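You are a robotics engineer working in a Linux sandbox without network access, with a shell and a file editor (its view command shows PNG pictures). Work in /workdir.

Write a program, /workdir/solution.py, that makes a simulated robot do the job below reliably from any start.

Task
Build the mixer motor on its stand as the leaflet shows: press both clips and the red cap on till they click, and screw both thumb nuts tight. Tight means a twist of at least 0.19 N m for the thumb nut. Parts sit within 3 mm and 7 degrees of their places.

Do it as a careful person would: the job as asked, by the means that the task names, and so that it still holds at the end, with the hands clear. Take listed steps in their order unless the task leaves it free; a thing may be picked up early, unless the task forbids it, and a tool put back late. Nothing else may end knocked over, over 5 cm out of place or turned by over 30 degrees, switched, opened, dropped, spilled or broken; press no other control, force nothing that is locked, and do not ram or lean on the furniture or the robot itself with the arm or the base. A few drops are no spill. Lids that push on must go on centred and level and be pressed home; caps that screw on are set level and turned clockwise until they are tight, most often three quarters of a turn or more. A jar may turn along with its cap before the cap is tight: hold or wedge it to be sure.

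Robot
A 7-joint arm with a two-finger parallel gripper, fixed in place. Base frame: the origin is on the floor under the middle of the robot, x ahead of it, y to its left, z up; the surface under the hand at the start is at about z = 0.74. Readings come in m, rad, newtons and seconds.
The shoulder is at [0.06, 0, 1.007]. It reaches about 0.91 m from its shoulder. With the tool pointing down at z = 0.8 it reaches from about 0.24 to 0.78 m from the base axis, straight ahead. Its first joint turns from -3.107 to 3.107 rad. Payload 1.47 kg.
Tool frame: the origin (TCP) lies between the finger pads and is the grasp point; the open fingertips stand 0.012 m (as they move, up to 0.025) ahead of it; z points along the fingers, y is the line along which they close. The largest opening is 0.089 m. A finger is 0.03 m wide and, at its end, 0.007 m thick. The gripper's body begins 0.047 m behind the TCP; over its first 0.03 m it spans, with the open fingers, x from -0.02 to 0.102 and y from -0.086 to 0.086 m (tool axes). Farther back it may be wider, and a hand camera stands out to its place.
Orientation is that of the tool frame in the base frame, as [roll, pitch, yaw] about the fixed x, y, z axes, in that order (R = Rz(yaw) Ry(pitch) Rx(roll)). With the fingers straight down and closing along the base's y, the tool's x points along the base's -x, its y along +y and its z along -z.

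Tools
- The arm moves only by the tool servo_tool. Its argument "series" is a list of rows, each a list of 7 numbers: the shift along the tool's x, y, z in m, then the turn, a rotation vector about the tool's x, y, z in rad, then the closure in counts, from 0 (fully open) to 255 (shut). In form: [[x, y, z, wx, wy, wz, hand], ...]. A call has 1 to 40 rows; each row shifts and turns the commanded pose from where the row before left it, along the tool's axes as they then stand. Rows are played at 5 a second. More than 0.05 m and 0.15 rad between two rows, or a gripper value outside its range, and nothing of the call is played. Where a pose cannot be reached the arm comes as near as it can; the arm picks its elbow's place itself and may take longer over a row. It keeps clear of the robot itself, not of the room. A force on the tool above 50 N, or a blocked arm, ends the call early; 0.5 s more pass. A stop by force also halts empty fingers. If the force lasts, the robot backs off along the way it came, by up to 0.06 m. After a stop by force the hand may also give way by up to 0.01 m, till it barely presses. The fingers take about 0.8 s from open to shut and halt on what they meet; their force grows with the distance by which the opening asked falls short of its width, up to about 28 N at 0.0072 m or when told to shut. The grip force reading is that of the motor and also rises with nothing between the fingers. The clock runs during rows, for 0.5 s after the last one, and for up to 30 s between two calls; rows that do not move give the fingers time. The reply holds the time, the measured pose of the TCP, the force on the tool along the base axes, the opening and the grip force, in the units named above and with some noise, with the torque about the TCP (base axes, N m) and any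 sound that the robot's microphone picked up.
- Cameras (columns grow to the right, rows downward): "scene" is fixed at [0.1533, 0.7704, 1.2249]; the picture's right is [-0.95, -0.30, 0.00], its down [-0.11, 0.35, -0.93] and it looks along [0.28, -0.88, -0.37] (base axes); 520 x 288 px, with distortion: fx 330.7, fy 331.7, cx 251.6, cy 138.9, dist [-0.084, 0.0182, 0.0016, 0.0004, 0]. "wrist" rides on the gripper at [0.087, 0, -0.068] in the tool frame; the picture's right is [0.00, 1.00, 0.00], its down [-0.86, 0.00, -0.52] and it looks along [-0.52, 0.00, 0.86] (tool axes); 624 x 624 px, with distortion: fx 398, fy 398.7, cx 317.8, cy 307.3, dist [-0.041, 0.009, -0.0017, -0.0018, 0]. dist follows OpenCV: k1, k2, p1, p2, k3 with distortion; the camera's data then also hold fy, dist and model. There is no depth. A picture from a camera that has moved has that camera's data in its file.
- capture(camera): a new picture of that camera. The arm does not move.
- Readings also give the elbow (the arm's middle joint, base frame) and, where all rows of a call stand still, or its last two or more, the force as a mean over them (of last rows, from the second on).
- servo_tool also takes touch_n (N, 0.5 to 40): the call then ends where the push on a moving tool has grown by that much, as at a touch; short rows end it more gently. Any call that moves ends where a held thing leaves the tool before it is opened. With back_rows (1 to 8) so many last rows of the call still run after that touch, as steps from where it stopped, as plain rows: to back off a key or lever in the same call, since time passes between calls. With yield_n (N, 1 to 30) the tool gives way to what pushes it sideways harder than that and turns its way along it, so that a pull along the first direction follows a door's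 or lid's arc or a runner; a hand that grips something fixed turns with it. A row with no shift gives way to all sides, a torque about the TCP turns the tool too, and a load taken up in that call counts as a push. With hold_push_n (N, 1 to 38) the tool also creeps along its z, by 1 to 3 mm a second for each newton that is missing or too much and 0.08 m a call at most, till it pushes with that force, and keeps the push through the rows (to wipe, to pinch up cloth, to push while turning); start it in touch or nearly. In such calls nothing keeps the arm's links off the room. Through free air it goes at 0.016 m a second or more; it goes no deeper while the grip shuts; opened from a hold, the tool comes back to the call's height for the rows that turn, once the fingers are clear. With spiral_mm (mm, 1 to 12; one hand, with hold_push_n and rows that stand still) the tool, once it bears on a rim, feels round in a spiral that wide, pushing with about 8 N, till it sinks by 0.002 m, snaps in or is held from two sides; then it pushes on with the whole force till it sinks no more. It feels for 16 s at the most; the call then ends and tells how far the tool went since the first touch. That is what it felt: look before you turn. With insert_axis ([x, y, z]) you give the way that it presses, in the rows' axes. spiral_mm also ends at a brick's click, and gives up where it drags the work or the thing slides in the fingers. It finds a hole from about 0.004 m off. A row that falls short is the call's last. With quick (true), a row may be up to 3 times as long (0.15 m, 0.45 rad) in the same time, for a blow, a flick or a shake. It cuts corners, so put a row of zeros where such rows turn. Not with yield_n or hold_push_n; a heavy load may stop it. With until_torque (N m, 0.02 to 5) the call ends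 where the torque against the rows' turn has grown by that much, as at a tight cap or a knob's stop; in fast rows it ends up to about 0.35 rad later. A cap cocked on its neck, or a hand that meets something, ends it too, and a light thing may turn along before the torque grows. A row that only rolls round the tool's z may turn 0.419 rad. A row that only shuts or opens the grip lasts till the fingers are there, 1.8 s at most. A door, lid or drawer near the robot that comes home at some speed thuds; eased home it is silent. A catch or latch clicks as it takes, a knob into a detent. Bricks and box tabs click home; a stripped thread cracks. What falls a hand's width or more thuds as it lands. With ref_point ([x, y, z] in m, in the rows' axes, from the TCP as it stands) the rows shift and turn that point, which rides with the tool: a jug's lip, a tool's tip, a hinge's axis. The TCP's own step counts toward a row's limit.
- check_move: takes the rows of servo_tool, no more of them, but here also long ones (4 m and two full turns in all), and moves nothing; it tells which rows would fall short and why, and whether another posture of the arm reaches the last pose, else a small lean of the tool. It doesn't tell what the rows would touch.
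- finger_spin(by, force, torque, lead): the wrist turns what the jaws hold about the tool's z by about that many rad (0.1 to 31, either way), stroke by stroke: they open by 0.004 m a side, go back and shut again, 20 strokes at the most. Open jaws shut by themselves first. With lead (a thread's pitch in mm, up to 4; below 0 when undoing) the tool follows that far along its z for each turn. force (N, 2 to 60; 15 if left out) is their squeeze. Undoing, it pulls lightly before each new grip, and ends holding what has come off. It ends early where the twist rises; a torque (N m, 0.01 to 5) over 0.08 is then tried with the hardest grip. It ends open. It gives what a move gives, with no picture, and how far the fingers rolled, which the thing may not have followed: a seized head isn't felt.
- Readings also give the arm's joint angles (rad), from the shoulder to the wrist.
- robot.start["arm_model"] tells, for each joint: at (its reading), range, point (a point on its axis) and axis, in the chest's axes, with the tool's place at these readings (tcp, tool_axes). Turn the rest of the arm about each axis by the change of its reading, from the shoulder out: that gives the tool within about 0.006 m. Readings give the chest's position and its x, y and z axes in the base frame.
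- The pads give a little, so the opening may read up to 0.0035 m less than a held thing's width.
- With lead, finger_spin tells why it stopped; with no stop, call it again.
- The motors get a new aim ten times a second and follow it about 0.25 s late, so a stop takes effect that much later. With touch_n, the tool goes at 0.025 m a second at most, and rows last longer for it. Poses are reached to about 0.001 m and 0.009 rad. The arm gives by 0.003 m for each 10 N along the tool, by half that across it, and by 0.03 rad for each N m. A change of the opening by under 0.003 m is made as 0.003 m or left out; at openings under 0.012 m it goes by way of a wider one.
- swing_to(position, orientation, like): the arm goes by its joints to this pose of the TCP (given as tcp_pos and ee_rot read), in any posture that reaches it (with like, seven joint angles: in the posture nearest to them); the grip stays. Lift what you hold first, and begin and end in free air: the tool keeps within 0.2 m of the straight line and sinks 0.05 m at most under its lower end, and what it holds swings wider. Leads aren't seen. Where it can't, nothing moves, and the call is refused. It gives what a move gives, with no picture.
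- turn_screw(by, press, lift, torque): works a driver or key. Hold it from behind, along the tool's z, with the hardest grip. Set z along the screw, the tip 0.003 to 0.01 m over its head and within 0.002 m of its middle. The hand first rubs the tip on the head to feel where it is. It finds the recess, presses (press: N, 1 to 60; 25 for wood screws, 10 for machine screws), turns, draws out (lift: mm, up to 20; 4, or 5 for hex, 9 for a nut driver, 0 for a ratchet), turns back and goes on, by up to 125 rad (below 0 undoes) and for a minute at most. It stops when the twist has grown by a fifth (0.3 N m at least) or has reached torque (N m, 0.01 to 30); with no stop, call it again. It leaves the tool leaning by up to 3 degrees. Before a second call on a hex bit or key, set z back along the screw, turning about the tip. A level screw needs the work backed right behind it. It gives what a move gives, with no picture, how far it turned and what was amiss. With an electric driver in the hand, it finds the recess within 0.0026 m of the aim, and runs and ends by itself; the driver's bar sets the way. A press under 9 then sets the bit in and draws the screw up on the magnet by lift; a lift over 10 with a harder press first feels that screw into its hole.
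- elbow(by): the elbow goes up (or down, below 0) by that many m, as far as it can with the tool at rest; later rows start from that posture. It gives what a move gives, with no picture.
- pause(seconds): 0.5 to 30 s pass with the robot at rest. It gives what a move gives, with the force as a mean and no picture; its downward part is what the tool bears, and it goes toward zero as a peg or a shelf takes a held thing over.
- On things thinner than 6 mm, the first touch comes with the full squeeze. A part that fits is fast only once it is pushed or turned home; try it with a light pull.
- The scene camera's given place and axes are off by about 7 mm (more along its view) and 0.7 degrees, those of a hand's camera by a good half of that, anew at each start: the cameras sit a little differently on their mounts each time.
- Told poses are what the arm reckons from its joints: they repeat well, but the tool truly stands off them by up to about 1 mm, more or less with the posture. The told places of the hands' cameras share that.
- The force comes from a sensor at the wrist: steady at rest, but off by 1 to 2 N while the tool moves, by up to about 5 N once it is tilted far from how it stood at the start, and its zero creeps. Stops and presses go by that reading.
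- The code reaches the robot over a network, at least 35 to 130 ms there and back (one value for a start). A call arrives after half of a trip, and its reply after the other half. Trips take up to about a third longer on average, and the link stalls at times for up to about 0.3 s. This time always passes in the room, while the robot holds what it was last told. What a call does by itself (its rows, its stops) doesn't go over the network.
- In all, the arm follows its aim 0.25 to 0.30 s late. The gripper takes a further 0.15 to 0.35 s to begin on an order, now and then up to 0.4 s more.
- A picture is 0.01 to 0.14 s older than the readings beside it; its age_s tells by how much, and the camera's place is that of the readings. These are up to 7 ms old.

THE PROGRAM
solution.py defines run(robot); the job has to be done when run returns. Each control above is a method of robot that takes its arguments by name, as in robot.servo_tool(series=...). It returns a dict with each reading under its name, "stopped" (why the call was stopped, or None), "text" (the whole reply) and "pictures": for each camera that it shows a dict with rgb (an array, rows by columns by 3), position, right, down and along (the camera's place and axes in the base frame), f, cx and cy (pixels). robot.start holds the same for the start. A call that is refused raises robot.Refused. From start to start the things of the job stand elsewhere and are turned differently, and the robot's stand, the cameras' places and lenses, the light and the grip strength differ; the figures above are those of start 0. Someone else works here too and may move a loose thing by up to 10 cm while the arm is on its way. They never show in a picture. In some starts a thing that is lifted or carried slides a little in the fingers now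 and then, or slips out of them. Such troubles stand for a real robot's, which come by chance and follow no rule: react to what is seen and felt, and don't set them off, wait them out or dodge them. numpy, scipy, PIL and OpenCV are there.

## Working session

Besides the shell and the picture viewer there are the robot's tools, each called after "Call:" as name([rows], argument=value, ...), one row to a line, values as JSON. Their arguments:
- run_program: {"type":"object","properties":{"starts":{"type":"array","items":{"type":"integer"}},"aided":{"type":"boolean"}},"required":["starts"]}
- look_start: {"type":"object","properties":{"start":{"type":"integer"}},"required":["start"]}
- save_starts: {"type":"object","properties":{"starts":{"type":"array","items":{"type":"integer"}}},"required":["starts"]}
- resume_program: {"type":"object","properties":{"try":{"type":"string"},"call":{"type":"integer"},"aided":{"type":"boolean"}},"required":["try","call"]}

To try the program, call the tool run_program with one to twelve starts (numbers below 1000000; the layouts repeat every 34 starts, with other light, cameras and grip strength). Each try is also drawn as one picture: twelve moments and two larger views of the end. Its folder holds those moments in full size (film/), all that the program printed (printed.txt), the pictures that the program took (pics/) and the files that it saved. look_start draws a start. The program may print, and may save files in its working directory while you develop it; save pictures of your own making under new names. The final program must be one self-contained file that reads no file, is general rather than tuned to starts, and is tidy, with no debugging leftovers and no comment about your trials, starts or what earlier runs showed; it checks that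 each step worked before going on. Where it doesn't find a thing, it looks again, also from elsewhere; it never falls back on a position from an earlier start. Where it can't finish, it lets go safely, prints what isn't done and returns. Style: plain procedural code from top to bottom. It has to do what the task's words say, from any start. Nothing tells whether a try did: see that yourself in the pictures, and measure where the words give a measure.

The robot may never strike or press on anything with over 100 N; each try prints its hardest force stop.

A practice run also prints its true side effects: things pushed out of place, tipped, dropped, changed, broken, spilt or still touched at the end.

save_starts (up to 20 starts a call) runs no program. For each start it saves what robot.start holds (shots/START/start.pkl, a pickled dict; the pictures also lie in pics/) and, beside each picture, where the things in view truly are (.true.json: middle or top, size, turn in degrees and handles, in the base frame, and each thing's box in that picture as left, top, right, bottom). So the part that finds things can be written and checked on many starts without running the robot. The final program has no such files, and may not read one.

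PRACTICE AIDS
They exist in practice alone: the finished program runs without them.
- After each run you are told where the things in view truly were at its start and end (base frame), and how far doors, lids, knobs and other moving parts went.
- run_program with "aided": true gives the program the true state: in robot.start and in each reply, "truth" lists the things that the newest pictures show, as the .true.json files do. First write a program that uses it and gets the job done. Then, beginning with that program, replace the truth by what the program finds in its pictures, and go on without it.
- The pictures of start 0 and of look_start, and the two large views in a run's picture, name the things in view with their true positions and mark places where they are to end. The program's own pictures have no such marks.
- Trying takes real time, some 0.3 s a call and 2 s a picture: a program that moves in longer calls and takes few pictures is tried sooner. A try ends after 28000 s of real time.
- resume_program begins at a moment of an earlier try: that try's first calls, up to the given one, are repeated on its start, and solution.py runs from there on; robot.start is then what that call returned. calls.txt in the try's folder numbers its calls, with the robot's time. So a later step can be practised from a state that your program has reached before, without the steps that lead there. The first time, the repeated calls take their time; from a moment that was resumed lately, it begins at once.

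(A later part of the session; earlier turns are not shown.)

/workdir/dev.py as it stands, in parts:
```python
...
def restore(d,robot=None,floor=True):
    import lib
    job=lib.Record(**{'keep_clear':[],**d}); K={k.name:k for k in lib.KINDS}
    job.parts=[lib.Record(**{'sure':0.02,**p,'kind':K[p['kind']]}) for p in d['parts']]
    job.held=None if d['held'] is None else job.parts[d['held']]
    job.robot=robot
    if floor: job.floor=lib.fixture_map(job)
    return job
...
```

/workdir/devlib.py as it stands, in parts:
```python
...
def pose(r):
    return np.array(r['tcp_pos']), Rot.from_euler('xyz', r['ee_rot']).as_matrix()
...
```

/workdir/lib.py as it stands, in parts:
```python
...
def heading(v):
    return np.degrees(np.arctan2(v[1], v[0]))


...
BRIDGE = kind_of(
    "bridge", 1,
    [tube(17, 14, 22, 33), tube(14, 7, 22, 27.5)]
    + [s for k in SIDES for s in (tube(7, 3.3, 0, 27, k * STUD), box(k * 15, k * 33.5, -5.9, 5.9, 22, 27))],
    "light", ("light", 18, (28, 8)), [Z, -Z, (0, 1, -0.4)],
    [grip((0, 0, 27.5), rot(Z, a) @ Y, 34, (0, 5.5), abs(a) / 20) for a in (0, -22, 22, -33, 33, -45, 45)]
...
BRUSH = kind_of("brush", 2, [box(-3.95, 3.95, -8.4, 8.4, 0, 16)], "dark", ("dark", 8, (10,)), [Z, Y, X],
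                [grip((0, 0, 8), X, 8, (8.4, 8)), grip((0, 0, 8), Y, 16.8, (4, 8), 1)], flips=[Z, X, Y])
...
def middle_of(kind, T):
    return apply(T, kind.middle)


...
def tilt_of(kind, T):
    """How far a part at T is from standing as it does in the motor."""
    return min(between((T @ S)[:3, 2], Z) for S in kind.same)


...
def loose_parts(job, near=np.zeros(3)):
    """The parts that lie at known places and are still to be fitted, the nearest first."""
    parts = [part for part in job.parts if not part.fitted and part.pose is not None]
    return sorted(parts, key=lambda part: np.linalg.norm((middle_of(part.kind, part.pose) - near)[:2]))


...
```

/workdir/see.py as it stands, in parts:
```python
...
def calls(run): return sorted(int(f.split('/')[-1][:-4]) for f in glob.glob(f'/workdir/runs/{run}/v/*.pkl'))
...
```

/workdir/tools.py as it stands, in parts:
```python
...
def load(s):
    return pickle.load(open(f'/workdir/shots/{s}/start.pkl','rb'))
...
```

```bash
cd /workdir && export OMP_NUM_THREADS=1 && cat > t26.py <<'EOF'
from see import *; from why import why; import offline
n,d=pickle.load(open('runs/022_start23/cp_12.pkl','rb')); job=dev.restore(d)
p=[p for p in job.parts if p.kind is BRIDGE][0]; why(job,p); print(tilt_of(BRIDGE,p.pose),heading(p.pose[:3,0]),[(q.kind.name,middle_of(q.kind,q.pose).round()) for q in loose_parts(job)])
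n,d=pickle.load(open('runs/022_start19/cp_9.pkl','rb')); job=dev.restore(d)
p=[p for p in loose_parts(job) if p.kind is BRUSH][0]; why(job,p); print(p.pose.round(2))
n,d=pickle.load(open('runs/022_start19/cp_0.pkl','rb')); job=dev.restore(d)
p=loose_parts(job,p.pose[:3,3])[0]; why(job,p)
print(calls('022_start23')[-40:-22])
EOF
python t26.py; python see.py 022_start23 313 323 325
```

```text
bridge [  11. -123.   16.] outward 67
(34, (0.0, 0.0, 28.0), -49)         2  3  2  2  2  2  1  2  4  .  .  .  .  .  .  .  .
(34, (0.0, 0.0, 28.0), 131)         .  .  .  .  4  2  1  2  2  2  2  3  2  2  3  3  3
(34, (0.0, 0.0, 28.0), -27)         3  3  2  2  2  2  1  2  2  2  4  5  8  .  .  .  .
(34, (0.0, 0.0, 28.0), 153)         8  5  4  2  2  2  1  2  2  2  2  3  3  4  .  .  .
(34, (0.0, 0.0, 28.0), -71)         j  j  2  2  2  2  1  2  6  .  .  .  .  .  .  .  .
(34, (0.0, 0.0, 28.0), 109)         .  .  .  .  .  .  .  4  2  2  2  3  3  .  .  .  .
(34, (0.0, 0.0, 28.0), -16)         .  4  3  2  2  2  1  2  3  2  3  7  .  .  .  .  .
(34, (0.0, 0.0, 28.0), 164)         .  7  4  2  3  2  1  2  2  2  3  4  .  .  .  .  .
(34, (0.0, 0.0, 28.0), -82)         .  j  j  3  4  2  1  2  .  .  .  .  .  .  .  .  .
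(34, (0.0, 0.0, 28.0), 98)          .  .  .  .  .  .  .  .  4  3  3  9  .  .  .  .  .
(14, (-38.0, 0.0, 14.0), -19)       2  2  2  1  1  2  7  .  .  .  .  8  6  5  4  3  3
(14, (-38.0, 0.0, 14.0), 161)       6  9  .  .  .  .  7  2  1  1  2  2  2  2  2  2  2
(14, (38.0, 0.0, 14.0), -19)        1  1  1  1  1  1  1  1  1  1  2  2  2  2  2  2  2
(14, (38.0, 0.0, 14.0), 161)        2  2  2  1  1  1  1  1  1  1  1  1  1  2  2  2  2
(14, (-38.0, 0.0, 14.0), 11)        .  .  .  .  .  6  3  1  1  1  1  2  2  2  2  2  2
(14, (-38.0, 0.0, 14.0), -169)      2  2  1  1  1  1  3  6  .  .  .  .  .  .  .  .  .
(14, (38.0, 0.0, 14.0), 11)         2  2  1  1  1  1  1  1  1  1  2  2  2  2  2  2  2
(14, (38.0, 0.0, 14.0), -169)       2  2  2  1  1  1  1  1  1  1  1  2  2  2  2  2  2
(14, (-38.0, 0.0, 14.0), -49)       1  1  1  1  1  1  1  6  .  .  .  .  .  .  .  .  .
(14, (-38.0, 0.0, 14.0), 131)       .  .  .  .  .  6  1  1  1  1  1  1  1  1  1  1  1
(14, (38.0, 0.0, 14.0), -49)        1  1  1  1  1  1  1  1  1  1  1  2  .  .  .  .  .
(14, (38.0, 0.0, 14.0), 131)        .  2  1  1  1  1  1  1  1  1  1  1  1  1  1  1  1
(14, (-38.0, 0.0, 14.0), -79)       j  j  2  2  1  1  2  .  .  .  .  .  .  .  .  .  .
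(14, (-38.0, 0.0, 14.0), 101)       .  .  .  .  .  .  .  .  2  2  2  2  2  2  2  2  2
(14, (38.0, 0.0, 14.0), -79)        j  1  1  1  1  1  1  1  1  2  2  2  .  .  .  .  .
(14, (38.0, 0.0, 14.0), 101)        .  .  .  .  .  3  1  1  1  1  1  1  2  2  2  2  2
(14, (-38.0, 0.0, 14.0), -109)      j  j  j  j  j  j  j  .  .  .  .  .  .  .  .  .  .
(14, (-38.0, 0.0, 14.0), 71)        .  .  .  .  .  .  .  .  2  j  j  j  j  j  j  j  j
(14, (38.0, 0.0, 14.0), -109)       j  j  j  j  u  j  j  u  u  2  2  2  2  a  .  .  .
(14, (38.0, 0.0, 14.0), 71)         2  2  2  2  1  1  1  1  u  j  j  j  j  j  j  j  j
180.0 -49.304126986240455 [('bridge', array([  11., -123.,   16.])), ('bearing', array([-289.,  -79.,   13.])), ('thumb nut', array([-372.,  108.,   14.])), ('red cap', array([-393., -114.,   12.])), ('thumb nut', array([-394.,  159.,   14.]))]
brush [ 6. 42. 14.] outward 70
[[ 0.7  -0.71  0.    5.75]
 [ 0.71  0.7   0.   41.82]
 [-0.    0.    1.    6.14]
 [ 0.    0.    0.    1.  ]]
brush [ 6. 42. 14.] outward 70
[232, 234, 238, 242, 249, 253, 264, 266, 269, 273, 281, 290, 292, 299, 301, 306, 308, 311]
```

View /workdir/tmp/see.png

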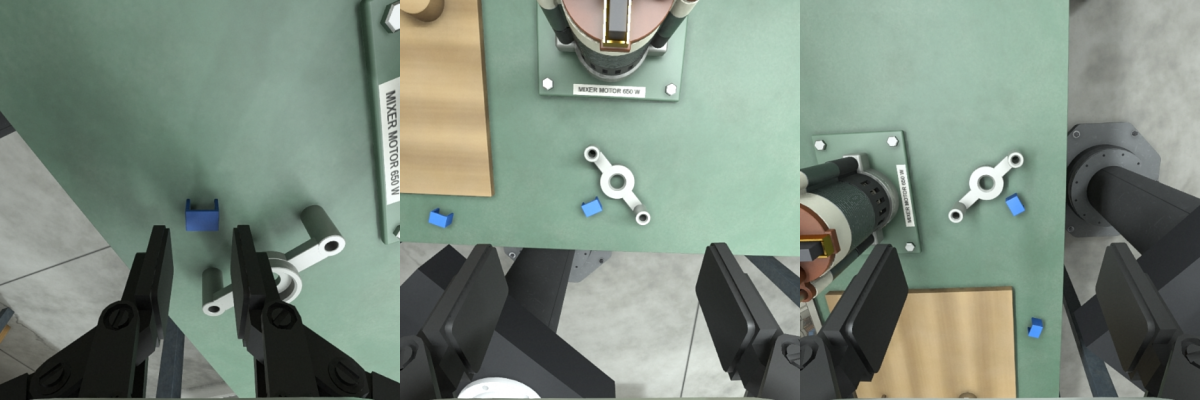

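```bash
cd /workdir
grep -A42 'checkpoint 2 ' runs/022_start19/printed.txt | sed 's/  */ /g' | cut -c1-120 | grep -E 'PLAN|hold|host|set|yield|spiral'; grep -h -E 'inspect' runs/022_start1[2389]/printed.txt | sed 's/  */ /g' | awk 'NR%1==0' | cut -c1-100 | sed -n '1,17p'
```

```text
[73 121s] PLAN air baffle 6.92 w 59 lean 10 10 lift 47.65 seat
[87 138s] hold 0.43 0.54 [ 1.6 0. -0.72] [-0.33 -5.19] T[-0.9,-0.7,-2.4]
[87 138s] host 0.41 [-0.37 0.13 -0.12] 0.0
[89 141s] set 76.1 True [ 0.13 -0.12] [ -0.23 -0.04 146.02]
[90 142s] yield 74.9 True [-0.08 -0.34] [ 0.4 -0.4 0.1]
[93 144s] hold 0.53 0.53 [ 0.05 -0.04 -0.16] [ 0.36 -0. ] T[-1.,-0.3,-2.1] tilt1
[93 144s] host 0.58 [ 0.46 -0.16 -0.71] 0.0
[95 146s] set 76.25 True [-0.48 0.05] [ -0.09 -0.02 145.98]
[96 147s] yield 76.35 True [-0.41 0.26] [ 0.4 -0.4 0.3]
[97 156s] spiral [-1.33 -0.52 -3.55] [0.5 0.8 2. ]
[102 160s] host 0.6 [ 0.45 -0.01 0.08] 0.0
[102 160s] PLAN stator 5.75 w 59 lean 0 0 lift 1.86 seat
[117 183s] hold 0.52 0.52 [0.57 0.09 0.24] [-0.04 0.06] T[-0.8,-1.,-1.5]
[117 183s] host 0.61 [-0.29 -0.08 -1. ] -0.0
[119 186s] set 91.31 True [ 0.67 -0.68] [ 0.47 -0.76 135.07]
[120 187s] yield 91.31 True [ 0.39 -0.54] [ 0.4 -1. -5.9]
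[123 189s] hold 0.45 0.6 [-0.23 0.02 0.15] [-1.75 0.33] T[-0.3,-1.1,-1.3] tilt3
[123 189s] host 0.65 [-0.34 0.02 -0.74] 0.0
[125 195s] set 0.97 True [ 0.01 -1.05] [-0.48 -1.26 43.74]
[130 200s] host 0.58 [-0.52 0.53 -0.7 ] 0.0
[130 200s] PLAN collar 1.14 w 59 lean 0 0 lift 0.0 seat
[145 216s] hold 0.5 0.51 [-0.43 -0.05 0.43] [0.08 0.15] T[-0.2,-1.3,-0.9]
[145 216s] host 0.6 [-0.12 0.01 -0.28] -0.0
[147 219s] set 56.87 True [-0.12 -0.22] [ -0.26 -0.2 144.6 ]
[148 220s] yield 56.77 True [-0.19 -0.29] [ 0. -0.5 0.6]
[151 221s] hold 0.51 0.51 [-0.03 -0.01 0.02] [-0.09 0.02] T[0.,-0.9,-0.6]
[151 221s] host 0.62 [-0.01 -0.2 -0.93] -0.0
[153 224s] set 58.01 True [0.12 0.22] [ 0.05 0.01 145.08]
[64 115s] inspect 0.76 0.77 [ 0.05 -0.12 2.02] 1.06 true T[0.,0.4,1.3]
[84 137s] inspect 0.52 0.52 [-0.94 0.38 -0.46] 0.05 true T[0.,0.4,0.5]
[106 167s] inspect 0.74 0.75 [0.04 0.07 2.53] 0.2 true T[0.,0.4,0.3]
[127 198s] inspect 0.7 0.68 [ 0.54 0.22 -0.21] 1.48 true T[0.,0.4,0.3]
[148 223s] inspect 0.79 0.8 [-0.21 -0.28 1.03] 0.65 true T[0.7,-0.3,0.3]
[169 249s] inspect 0.49 0.71 [-0.37 -0.16 2.49] 0.26 true T[0.,0.4,0.6]
[190 274s] inspect 0.52 0.57 [1.03 0.51 4.46] 1.47 true T[0.3,0.5,1.3]
[211 296s] inspect 0.6 0.61 [0.11 0.17 0.29] 0.66 true T[0.4,-0.3,1.3]
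[253 350s] inspect 0.74 0.78 [ 0.39 -1.25 0.32] 6.06 true T[-0.,-0.2,1.3]
[274 373s] inspect 0.77 0.78 [-0.33 0.03 0.2 ] 0.56 true T[0.,-0.4,1.3]
[308 410s] inspect 0.69 0.7 [-0.03 0.45 -1.13] 0.95 true T[-0.,,1.2,0.8]
[362 469s] inspect 0.67 0.69 [-0.05 -1.13 -0.2 ] 1.24 true T[0.,-0.3,0.8]
[383 496s] inspect 0.69 0.69 [-0.01 -0.1 1.48] 0.3 true T[0.7,-0.3,0.8]
[404 519s] inspect 0.74 0.76 [-0.5 0.65 -0.19] 2.51 true T[0.,0.4,0.8]
[436 552s] inspect 0.77 0.77 [-0.7 -0.08 -0.24] 0.42 true T?
[462 748s] inspect 0.67 0.68 [-0.39 0.7 1.45] 0.78 true T[-0.2,0.5,0.8]
[487 924s] inspect 0.66 0.68 [-0.05 -0.63 1.78] 0.83 true T[0.2,0.4,0.8]
```

```bash
cd /workdir && ls && wc -l src/*.py
```

```text
__pycache__
cal_test.py
data.py
dev.py
devlib.py
exp_main.py
export.py
lg.py
lib.py
lying.py
m1.py
m2.py
m3.py
m4.py
measure.py
mk.sh
offline.py
pics
pr.sh
recal.py
resume.txt
runs
see.py
shots
sm.py
solution.py
src
start0
t1.py
t10.py
t11.py
t12.py
t13.py
t14.py
t15.py
t16.py
t17.py
t18.py
t19.py
t2.py
t20.py
t21.py
t22.py
t23.py
t24.py
t25.py
t26.py
t27.py
t28.py
t29.py
t3.py
t30.py
t4.py
t5.py
t6.py
t7.py
t8.py
t9.py
tmp
tools.py
why.py
  185 src/10_geometry.py
  152 src/20_models.py
  185 src/30_vision.py
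  271 src/40_arm.py
  253 src/45_find.py
  201 src/50_look.py
  263 src/60_plan.py
  316 src/70_handle.py
   94 src/80_main.py
 1920 total
```

```bash
cd /workdir && cat src/10_geometry.py src/20_models.py
```

```text
"""Builds the mixer motor on its stand. Lengths are in millimetres, angles in degrees."""
import functools
import itertools
from types import SimpleNamespace as Record

import cv2
import numpy as np
from scipy.optimize import least_squares
from scipy.spatial.transform import Rotation

# ---------------------------------------------------------------- poses and solids

X, Y, Z = np.eye(3)
DOWN = np.diag([-1.0, 1.0, -1.0])


def unit(v):
    return v / np.maximum(np.linalg.norm(v, axis=-1, keepdims=True), 1e-12)


def rot(axis, degrees):
    return cv2.Rodrigues(unit(np.asarray(axis, float)) * np.radians(degrees))[0]


def rotvec(R):
    return Rotation.from_matrix(R).as_rotvec()


def angle_of(R):
    return np.degrees(np.arccos(np.clip((np.trace(R[:3, :3]) - 1) / 2, -1, 1)))


def between(a, b):
    return np.degrees(np.arccos(np.clip(unit(a) @ unit(b), -1, 1)))


def turn_onto(a, b):
    """The shortest rotation that takes direction a to direction b."""
    axis = np.cross(a, b)
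    if np.linalg.norm(axis) < 1e-9:
        axis = np.cross(a, X if abs(a[0]) < 0.9 else Y)
    return rot(axis, between(a, b))


def frame(p=(0, 0, 0), R=None):
    T = np.eye(4)
    T[:3, 3] = p
    if R is not None:
        T[:3, :3] = R
    return T


def inverse(T):
    return frame(-T[:3, :3].T @ T[:3, 3], T[:3, :3].T)


def apply(T, points):
    return np.asarray(points, float) @ T[:3, :3].T + T[:3, 3]


def shifted(T, by):
    return frame(T[:3, 3] + by, T[:3, :3])


def heading(v):
    return np.degrees(np.arctan2(v[1], v[0]))


def box(x0, x1, y0, y1, z0, z1):
    return "box", (min(x0, x1), max(x0, x1), min(y0, y1), max(y0, y1), z0, z1)


def tube(outer, inner, z0, z1, x=0.0, y=0.0):
    return "tube", (x, y, outer, inner, z0, z1)


def distance_to(solids, P):
    """Signed distance of points from a union of solids."""
    best = np.full(P.shape[:-1], np.inf)
    x, y, z = P[..., 0], P[..., 1], P[..., 2]
    for kind, (a, b, c, d, z0, z1) in solids:
        dz = np.maximum(z0 - z, z - z1)
        if kind == "box":
            dx, dy = np.maximum(a - x, x - b), np.maximum(c - y, y - d)
        else:
            r = np.hypot(x - a, y - b)
            dx = dy = np.maximum(r - c, d - r) if d else r - c
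        far = np.maximum(dx, 0) ** 2 + np.maximum(dz, 0) ** 2
        if kind == "box":
            far = far + np.maximum(dy, 0) ** 2
        best = np.minimum(best, np.sqrt(far) + np.minimum(np.maximum(np.maximum(dx, dy), dz), 0))
    return best


def hidden(solids, P, eye, skin=0.12):
    """Tells for each point whether a solid stands between it and the eye."""
    D = eye - P
    D = np.where(np.abs(D) < 1e-9, 1e-9, D)
    cut = np.zeros(len(P), bool)

    def slab(axis, low, high):
        s, t = (low + skin - P[:, axis]) / D[:, axis], (high - skin - P[:, axis]) / D[:, axis]
        return np.minimum(s, t), np.maximum(s, t)

    def disc(x, y, radius):
        px, py = P[:, 0] - x, P[:, 1] - y
        square = D[:, 0] ** 2 + D[:, 1] ** 2
        middle = -(px * D[:, 0] + py * D[:, 1]) / square
        half = np.sqrt(np.maximum(middle ** 2 - (px ** 2 + py ** 2 - radius ** 2) / square, 0))
        return middle - half, middle + half

    for kind, (a, b, c, d, z0, z1) in solids:
        spans = [slab(2, z0, z1)] + ([slab(0, a, b), slab(1, c, d)] if kind == "box" else [disc(a, b, c - skin)])
        enter = np.maximum(np.max([s[0] for s in spans], 0), 0)
        leave = np.minimum(np.min([s[1] for s in spans], 0), 1)
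        meets = enter < leave
        if kind == "tube" and d:
            bore = disc(a, b, d + skin)
            meets &= (enter < bore[0]) | (leave > bore[1])
        cut |= meets
    return cut


def sharp_edges(solids, step):
    """Points on the edges of a union of solids, with the edges' directions."""
    points, ways = [], []
    for kind, (a, b, c, d, z0, z1) in solids:
        if kind == "box":
            limits = np.array([[a, b], [c, d], [z0, z1]])
            for axis, i, j in itertools.product(range(3), range(2), range(2)):
                n = max(int((limits[axis, 1] - limits[axis, 0]) / step), 1)
                P = np.zeros((n, 3))
                P[:, axis] = np.interp((np.arange(n) + 0.5) / n, [0, 1], limits[axis])
                P[:, axis - 1], P[:, axis - 2] = limits[axis - 1, i], limits[axis - 2, j]
                points.append(P)
                ways.append(np.tile(np.eye(3)[axis], (n, 1)))
        else:
            for radius, z in itertools.product((c, d) if d else (c,), (z0, z1)):
                t = np.linspace(0, 2 * np.pi, 4 * max(int(1.57 * radius / step), 3), endpoint=False)
                points.append(np.c_[a + radius * np.cos(t), b + radius * np.sin(t), z + 0 * t])
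                ways.append(np.c_[-np.sin(t), np.cos(t), 0 * t])
    P, W = np.vstack(points), np.vstack(ways)
    u = np.where(np.abs(W[:, 2:]) > 0.5, X, Z)
    v = np.cross(W, u)
    filled = sum(distance_to(solids, P + 0.15 * (i * u + j * v)) < 0 for i in (-1, 1) for j in (-1, 1))
    keep = filled % 2 == 1
    return P[keep], W[keep]


def flanks(solids, eye, step):
    """Points on the lines along which round solids turn away from the eye."""
    points = [np.zeros((0, 3))]
    for kind, (x, y, radius, _, z0, z1) in solids:
        away = np.hypot(eye[0] - x, eye[1] - y)
        if kind == "tube" and away > 1.05 * radius and z1 - z0 >= step:
            n = int((z1 - z0) / step)
            z = z0 + (np.arange(n) + 0.5) / n * (z1 - z0)
            for side in (-1, 1):
                t = np.arctan2(eye[1] - y, eye[0] - x) + side * np.arccos(radius / away)
                points.append(np.c_[x + radius * np.cos(t) + 0 * z, y + radius * np.sin(t) + 0 * z, z])
    return np.vstack(points)


def skin_points(solids, step):
    """Points spread over the surface of a union of solids."""
    points = []
    for kind, (a, b, c, d, z0, z1) in solids:
        def spread(low, high):
            return np.linspace(low, high, int((high - low) / step) + 2)
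        if kind == "box":
            points.append(np.stack(np.meshgrid(spread(a, b), spread(c, d), spread(z0, z1)), -1).reshape(-1, 3))
        else:
            for radius in spread(d, c):
                t, z = np.meshgrid(np.linspace(0, 2 * np.pi, int(6.3 * radius / step) + 6)[1:], spread(z0, z1))
                points.append(np.c_[a + radius * np.cos(t.ravel()), b + radius * np.sin(t.ravel()), z.ravel()])
    P = np.vstack(points)
    return P[distance_to(solids, P) > -0.2]


def shape(solids, step, soft=()):
    """A model for fitting. Soft solids take up room, but have no clear edges."""
    points, ways = sharp_edges(solids, step)
    return Record(solids=solids + list(soft), edged=solids, step=step, points=points, ways=ways)


# ---------------------------------------------------------------- shapes of the fixtures, the hand and the parts
# Bench axes: the origin is on the mat under the stand's middle, x runs through the studs, y toward the leaflet.

MAT_HEIGHT = 740.0
STUD, STUD_TOP = 38.0, 148.0
TIGHT, THREAD = 0.3, 8.0
SIDES = (-1, 1)

STAND = shape(
    [box(-65, 65, -45, 45, 0, 6), tube(32, 14, 6, 22), tube(14, 5.4, 6, 16)]
    + [s for k in SIDES for s in (box(k * 29, k * 46, -8, 8, 6, 22), tube(2.9, 0, 22, STUD_TOP, k * STUD))]
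    + [tube(4.3, 0, 6, 10, i * 56, j * 36) for i in SIDES for j in SIDES], 2.5)
LABEL = box(-35, 35, -45, -31, 0, 6.3)
BOARD = shape([box(-130, 130, -110, 110, 0, 9), tube(17, 5.3, 9, 27, 85, 62),
               tube(2.5, 0, 9, 18, -95.3, 70), tube(2.5, 0, 9, 18, -35.3, 70)], 4)
LEAFLET = [box(-210, 210, 0, 300, -200, 0)]
LEAFLET_FOOT = Record(solids=[], edged=[], step=5, ways=np.array(([X] * 50 + [Y] * 60) * 2), points=np.array(
    [p for margin in (0, 7.5) for p in [(x, margin, 0) for x in range(-196, 200, 8)]
     + [(k * (210 - margin), y, 0) for k in SIDES for y in range(10, 250, 8)]], float))
BOARD_NEAR = frame((-245, -35, 0))
LEAFLET_NEAR = frame((20, 92.4, 6.3), rot(X, 60))
MAT_LOW, MAT_HIGH = np.array([-440.0, -205.0]), np.array([440.0, 292.0])

BODY = [box(-21, 27, -50, 50, -75, -47), box(-31, 31, -51, 51, -115, -75), box(-38, 38, -48, 48, -152, -115),
        box(-56, -28, -18, 18, -124, -78), box(68, 107, -15, 15, -100, -63), box(30, 75, -7, 7, -130, -88),
        tube(39, 0, -200, -150), box(-11, 11, -57, -35, -181, -158)]


def tip_ahead(opening):
    """How far the fingertips stand ahead of the TCP; they swing on 55 mm links."""
    return np.sqrt(55 ** 2 - (opening / 2 - 9) ** 2) - 29.9


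def fingers(opening):
    y, z = opening / 2, tip_ahead(opening)
    return [s for k in SIDES for s in (box(-15, 15, k * y, k * (y + 6.5), z - 19, z),
                                       box(-15.5, 15.5, k * y, k * (y + 11.5), z - 42, z - 19))]


def linkage(opening):
    y, z = opening / 2, tip_ahead(opening)
    swing = np.arcsin((y - 9) / 55) + 0.515
    corner_y, corner_z = 36 + 54.4 * np.sin(swing), 54.4 * np.cos(swing) - 91
    return [s for k in SIDES for s in (box(-16, 16, k * y, k * (y + 22), z - 53, z - 39),
                                       box(-16, 16, k * (y + 5), k * (y + 34), z - 70, z - 49),
                                       box(-8, 8, k * 35, k * corner_y, corner_z - 20, corner_z + 14))]


def ears(z0, z1):
    return [s for k in SIDES for s in (tube(7, 3.3, z0, z1, k * STUD), box(k * 28.5, k * 32, -4, 4, z0, z1))]


def grip(centre, across, width, reach, cost=0.0):
    """A place to pinch: its middle, the line of closing (None: any line across the part's axis) and the width.

    reach gives the half sizes of the faces that the pads may touch, level and upright.
    """
    return Record(centre=np.array(centre, float), across=across, width=width, reach=reach, cost=cost)


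def ring_grips(z0, z1, ear_cost):
    middle, half = (z0 + z1) / 2, (z1 - z0) / 2
    return [grip((0, 0, middle), rot(Z, a) @ Y, 59, (0, half), abs(a) / 20) for a in (0, -20, 20, -38, 38, -54, 54)] + [
        grip((k * STUD, 0, middle), rot(Z, a) @ Y, 14, (0, half), ear_cost) for k in SIDES for a in (0, -30, 30, -54, 54)]


def kind_of(name, count, solids, colours, spot, rests, grips, round_=False, flips=(), soft=()):
    """colours: all that the part shows; spot: a telling colour, its radius and its heights over the ground;
    rests: the part's directions that may point up as it lies; flips: half turns that leave it the same."""
    model = shape(solids, 1.0 if count > 1 else 1.8, soft)
    top = max(size[5] for _, size in model.solids)
    middle = frame((0, 0, top / 2))
    skin = skin_points(model.solids, 2)
    radius = np.linalg.norm(skin - middle[:3, 3], axis=1).max()
    return Record(name=name, count=count, model=model, top=top, skin=skin,
                  radius=radius, middle=middle[:3, 3], anchor=Z * (top / 2 if top < 100 else 100), colours=colours.split(), spot=spot, grips=grips, round=round_, turns={},
                  rests=[unit(np.array(up, float)) for up in rests],
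                  same=[np.eye(4)] + [middle @ frame(R=rot(axis, 180)) @ inverse(middle) for axis in flips])


ON_EAR = (0.59, 0.81, 0)
CAP = kind_of("red cap", 1, [tube(20, 17.6, 0, 11), tube(20, 0, 11, 13)], "red", ("red", 19, (10,)), [Z, -Z, X],
              [grip((0, 0, 6.5), None, 40, (0, 6))], True)
PLATE = kind_of(
    "brush plate", 1,
    [tube(29.4, 12.4, 0, 4)] + ears(0, 4) + [s for k in SIDES for s in (
        tube(7.5, 5.9, 4, 10.5, k * 21.5), box(-8, 8, k * 27, k * 32.4, 0, 4), box(-5.2, 5.2, k * 30.3, k * 31.5, 4, 11.5),
        box(-6.3, -5.2, k * 12.7, k * 31.5, 4, 11.5), box(5.2, 6.3, k * 12.7, k * 31.5, 4, 11.5))],
    "brown copper brass", ("brown", 28, (4,)), [Z, -Z],
    [grip((0, 0, 7.8), Y, 64.8, (6, 3.7))] + [grip((0, k * 22, 7.8), X, 12.6, (9, 3.7), 2) for k in SIDES]
    + [grip((k * 21.5, 0, 7.2), rot(Z, a) @ Y, 15, (0, 3.2), 2) for k in SIDES for a in (0, -30, 30)], flips=[Z])
BAFFLE = kind_of("air baffle", 1, [tube(29.5, 26.7, 0, 30)] + ears(0, 30), "dark", ("dark", 32, (20,)), [Z, ON_EAR],
                 ring_grips(0, 30, 4), flips=[Z, X, Y])
STATOR = kind_of("stator", 1, [tube(29.4, 19, 9, 45)] + ears(9, 45), "copper dark light", ("dark light copper", 30, (40,)),
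                 [Z, ON_EAR], ring_grips(9, 45, 0)[:7], flips=[Z, X, Y],
                 soft=[tube(4, 0, 0, 54, *(rot(Z, a) @ Y * 22 * k)[:2]) for k in SIDES for a in (-45, -22, 0, 22, 45)])
ARMATURE = kind_of(
    "armature", 1,
    [tube(5, 0, 0, 14.5), tube(6.4, 0, 14.5, 22), tube(24.6, 0, 22, 28.5), tube(17.4, 0, 42, 80),
     tube(11, 0, 97, 120.3), tube(6.3, 0, 120.3, 128), tube(5, 0, 128, 139.6)],
    "copper brown dark light", ("copper", 14, (100, 70, 18)), [Z, (1, 0, -0.13)],
    [grip((0, 0, 108.5), None, 22, (0, 11)), grip((0, 0, 61), None, 35, (0, 18), 2)], True,
    soft=[tube(14, 0, 28.5, 42), tube(15.5, 0, 80, 89), tube(10, 0, 89, 97)])
COLLAR = kind_of("collar", 1, [tube(29.6, 26, 0, 18)] + ears(0, 18), "light", ("light", 32, (14,)), [Z, ON_EAR],
                 ring_grips(0, 18, 4), flips=[Z, X, Y])
BRIDGE = kind_of(
    "bridge", 1,
    [tube(17, 14, 22, 33), tube(14, 7, 22, 27.5)]
    + [s for k in SIDES for s in (tube(7, 3.3, 0, 27, k * STUD), box(k * 15, k * 33.5, -5.9, 5.9, 22, 27))],
    "light", ("light", 18, (28, 8)), [Z, -Z, (0, 1, -0.4)],
    [grip((0, 0, 27.5), rot(Z, a) @ Y, 34, (0, 5.5), abs(a) / 20) for a in (0, -22, 22, -33, 33, -45, 45)]
    + [grip((k * STUD, 0, 13.5), rot(Z, a) @ Y, 14, (0, 13), 5) for k in SIDES for a in (0, -30, 30, -60, 60)], flips=[Z])
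NUT = kind_of("thumb nut", 2, [tube(12.7, 3.2, 17, 28), tube(6, 3.2, 0, 17)], "brass light", ("brass", 12, (22, 8)),
              [Z, -Z, X, (1, 0, 0.39)], [grip((0, 0, 22.5), None, 25.4, (0, 5.5)), grip((0, 0, 8), None, 12, (0, 8), 1)], True)
BEARING = kind_of("bearing", 2, [tube(13, 11.1, 0, 8), tube(11.1, 7.1, 0.3, 7.7), tube(7.1, 5.1, 0, 8)],
                  "blue light dark", ("blue", 11, (8,)), [Z, X], [grip((0, 0, 4), None, 26, (0, 4))], True, [X])
CLIP = kind_of("clip", 2, [box(-8.8, 8.8, -6.5, 6.5, 11.3, 13)] + [box(k * 7.1, k * 8.8, -6.5, 6.5, 0, 11.3) for k in SIDES],
               "blue", ("blue", 9, (9,)), [Z, -Z, X, Y],
               [grip((0, 0, 6.5), X, 17.6, (6.5, 6.5))] + [grip((k * 8, 0, 6.5), Y, 13, (0.8, 6.5), 1) for k in SIDES], flips=[Z])
CHOKE = kind_of("choke", 2, [tube(5.3, 0, 2, 16), tube(4.9, 0, 0, 18)], "copper brown dark light", ("copper brown dark light", 6.5, (10,)), [Z, X],
                [grip((0, 0, 9), None, 10.6, (0, 9))], True, [X])
BRUSH = kind_of("brush", 2, [box(-3.95, 3.95, -8.4, 8.4, 0, 16)], "dark", ("dark", 8, (10,)), [Z, Y, X],
                [grip((0, 0, 8), X, 8, (8.4, 8)), grip((0, 0, 8), Y, 16.8, (4, 8), 1)], flips=[Z, X, Y])
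BRUSH_ON_END = frame(BRUSH.middle, rot(X, 90)) @ frame(-BRUSH.middle)
KINDS = [CAP, PLATE, ARMATURE, BAFFLE, STATOR, COLLAR, BRIDGE, NUT, BEARING, CLIP, BRUSH, CHOKE]


def seat_for(kind, x, y, z, fall, host=None):
    """Where a part belongs, how far above that it may be let go, and the kind of part that takes it (None: the stand)."""
    return Record(kind=kind, pose=frame((x, y, z)), fall=fall, host=host)


SEATS = ([seat_for(BEARING, 0, 0, 16, 32), seat_for(ARMATURE, 0, 0, 7, 1, BEARING), seat_for(BAFFLE, 0, 0, 22, 48),
          seat_for(STATOR, 0, 0, 43, 16), seat_for(COLLAR, 0, 0, 88, 4), seat_for(PLATE, 0, 0, 106, 3)]
         + [seat_for(CHOKE, k * 21.5, 0, 110, 2, PLATE) for k in SIDES]
         + [seat_for(BRUSH, 0, k * 20.6, 110, 2, PLATE) for k in SIDES]
         + [seat_for(CLIP, 0, k * 22, 116, 2, PLATE) for k in SIDES]
         + [seat_for(BRIDGE, 0, 0, 110, 3), seat_for(BEARING, 0, 0, 137.5, 4, BRIDGE), seat_for(CAP, 0, 0, 138.5, 2, BRIDGE)]
         + [seat_for(NUT, k * STUD, 0, 137.5, 1) for k in SIDES])


def middle_of(kind, T):
    return apply(T, kind.middle)


def difference(kind, A, B):
    """The distance and the angle between two poses of a part, not counting turns that leave it the same."""
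    turns = [(inverse(A) @ B @ S)[:3, :3] for S in kind.same]
    angle = min(between(Z, R[:, 2]) if kind.round else angle_of(R) for R in turns)
    return np.linalg.norm(middle_of(kind, A) - middle_of(kind, B)), angle
```

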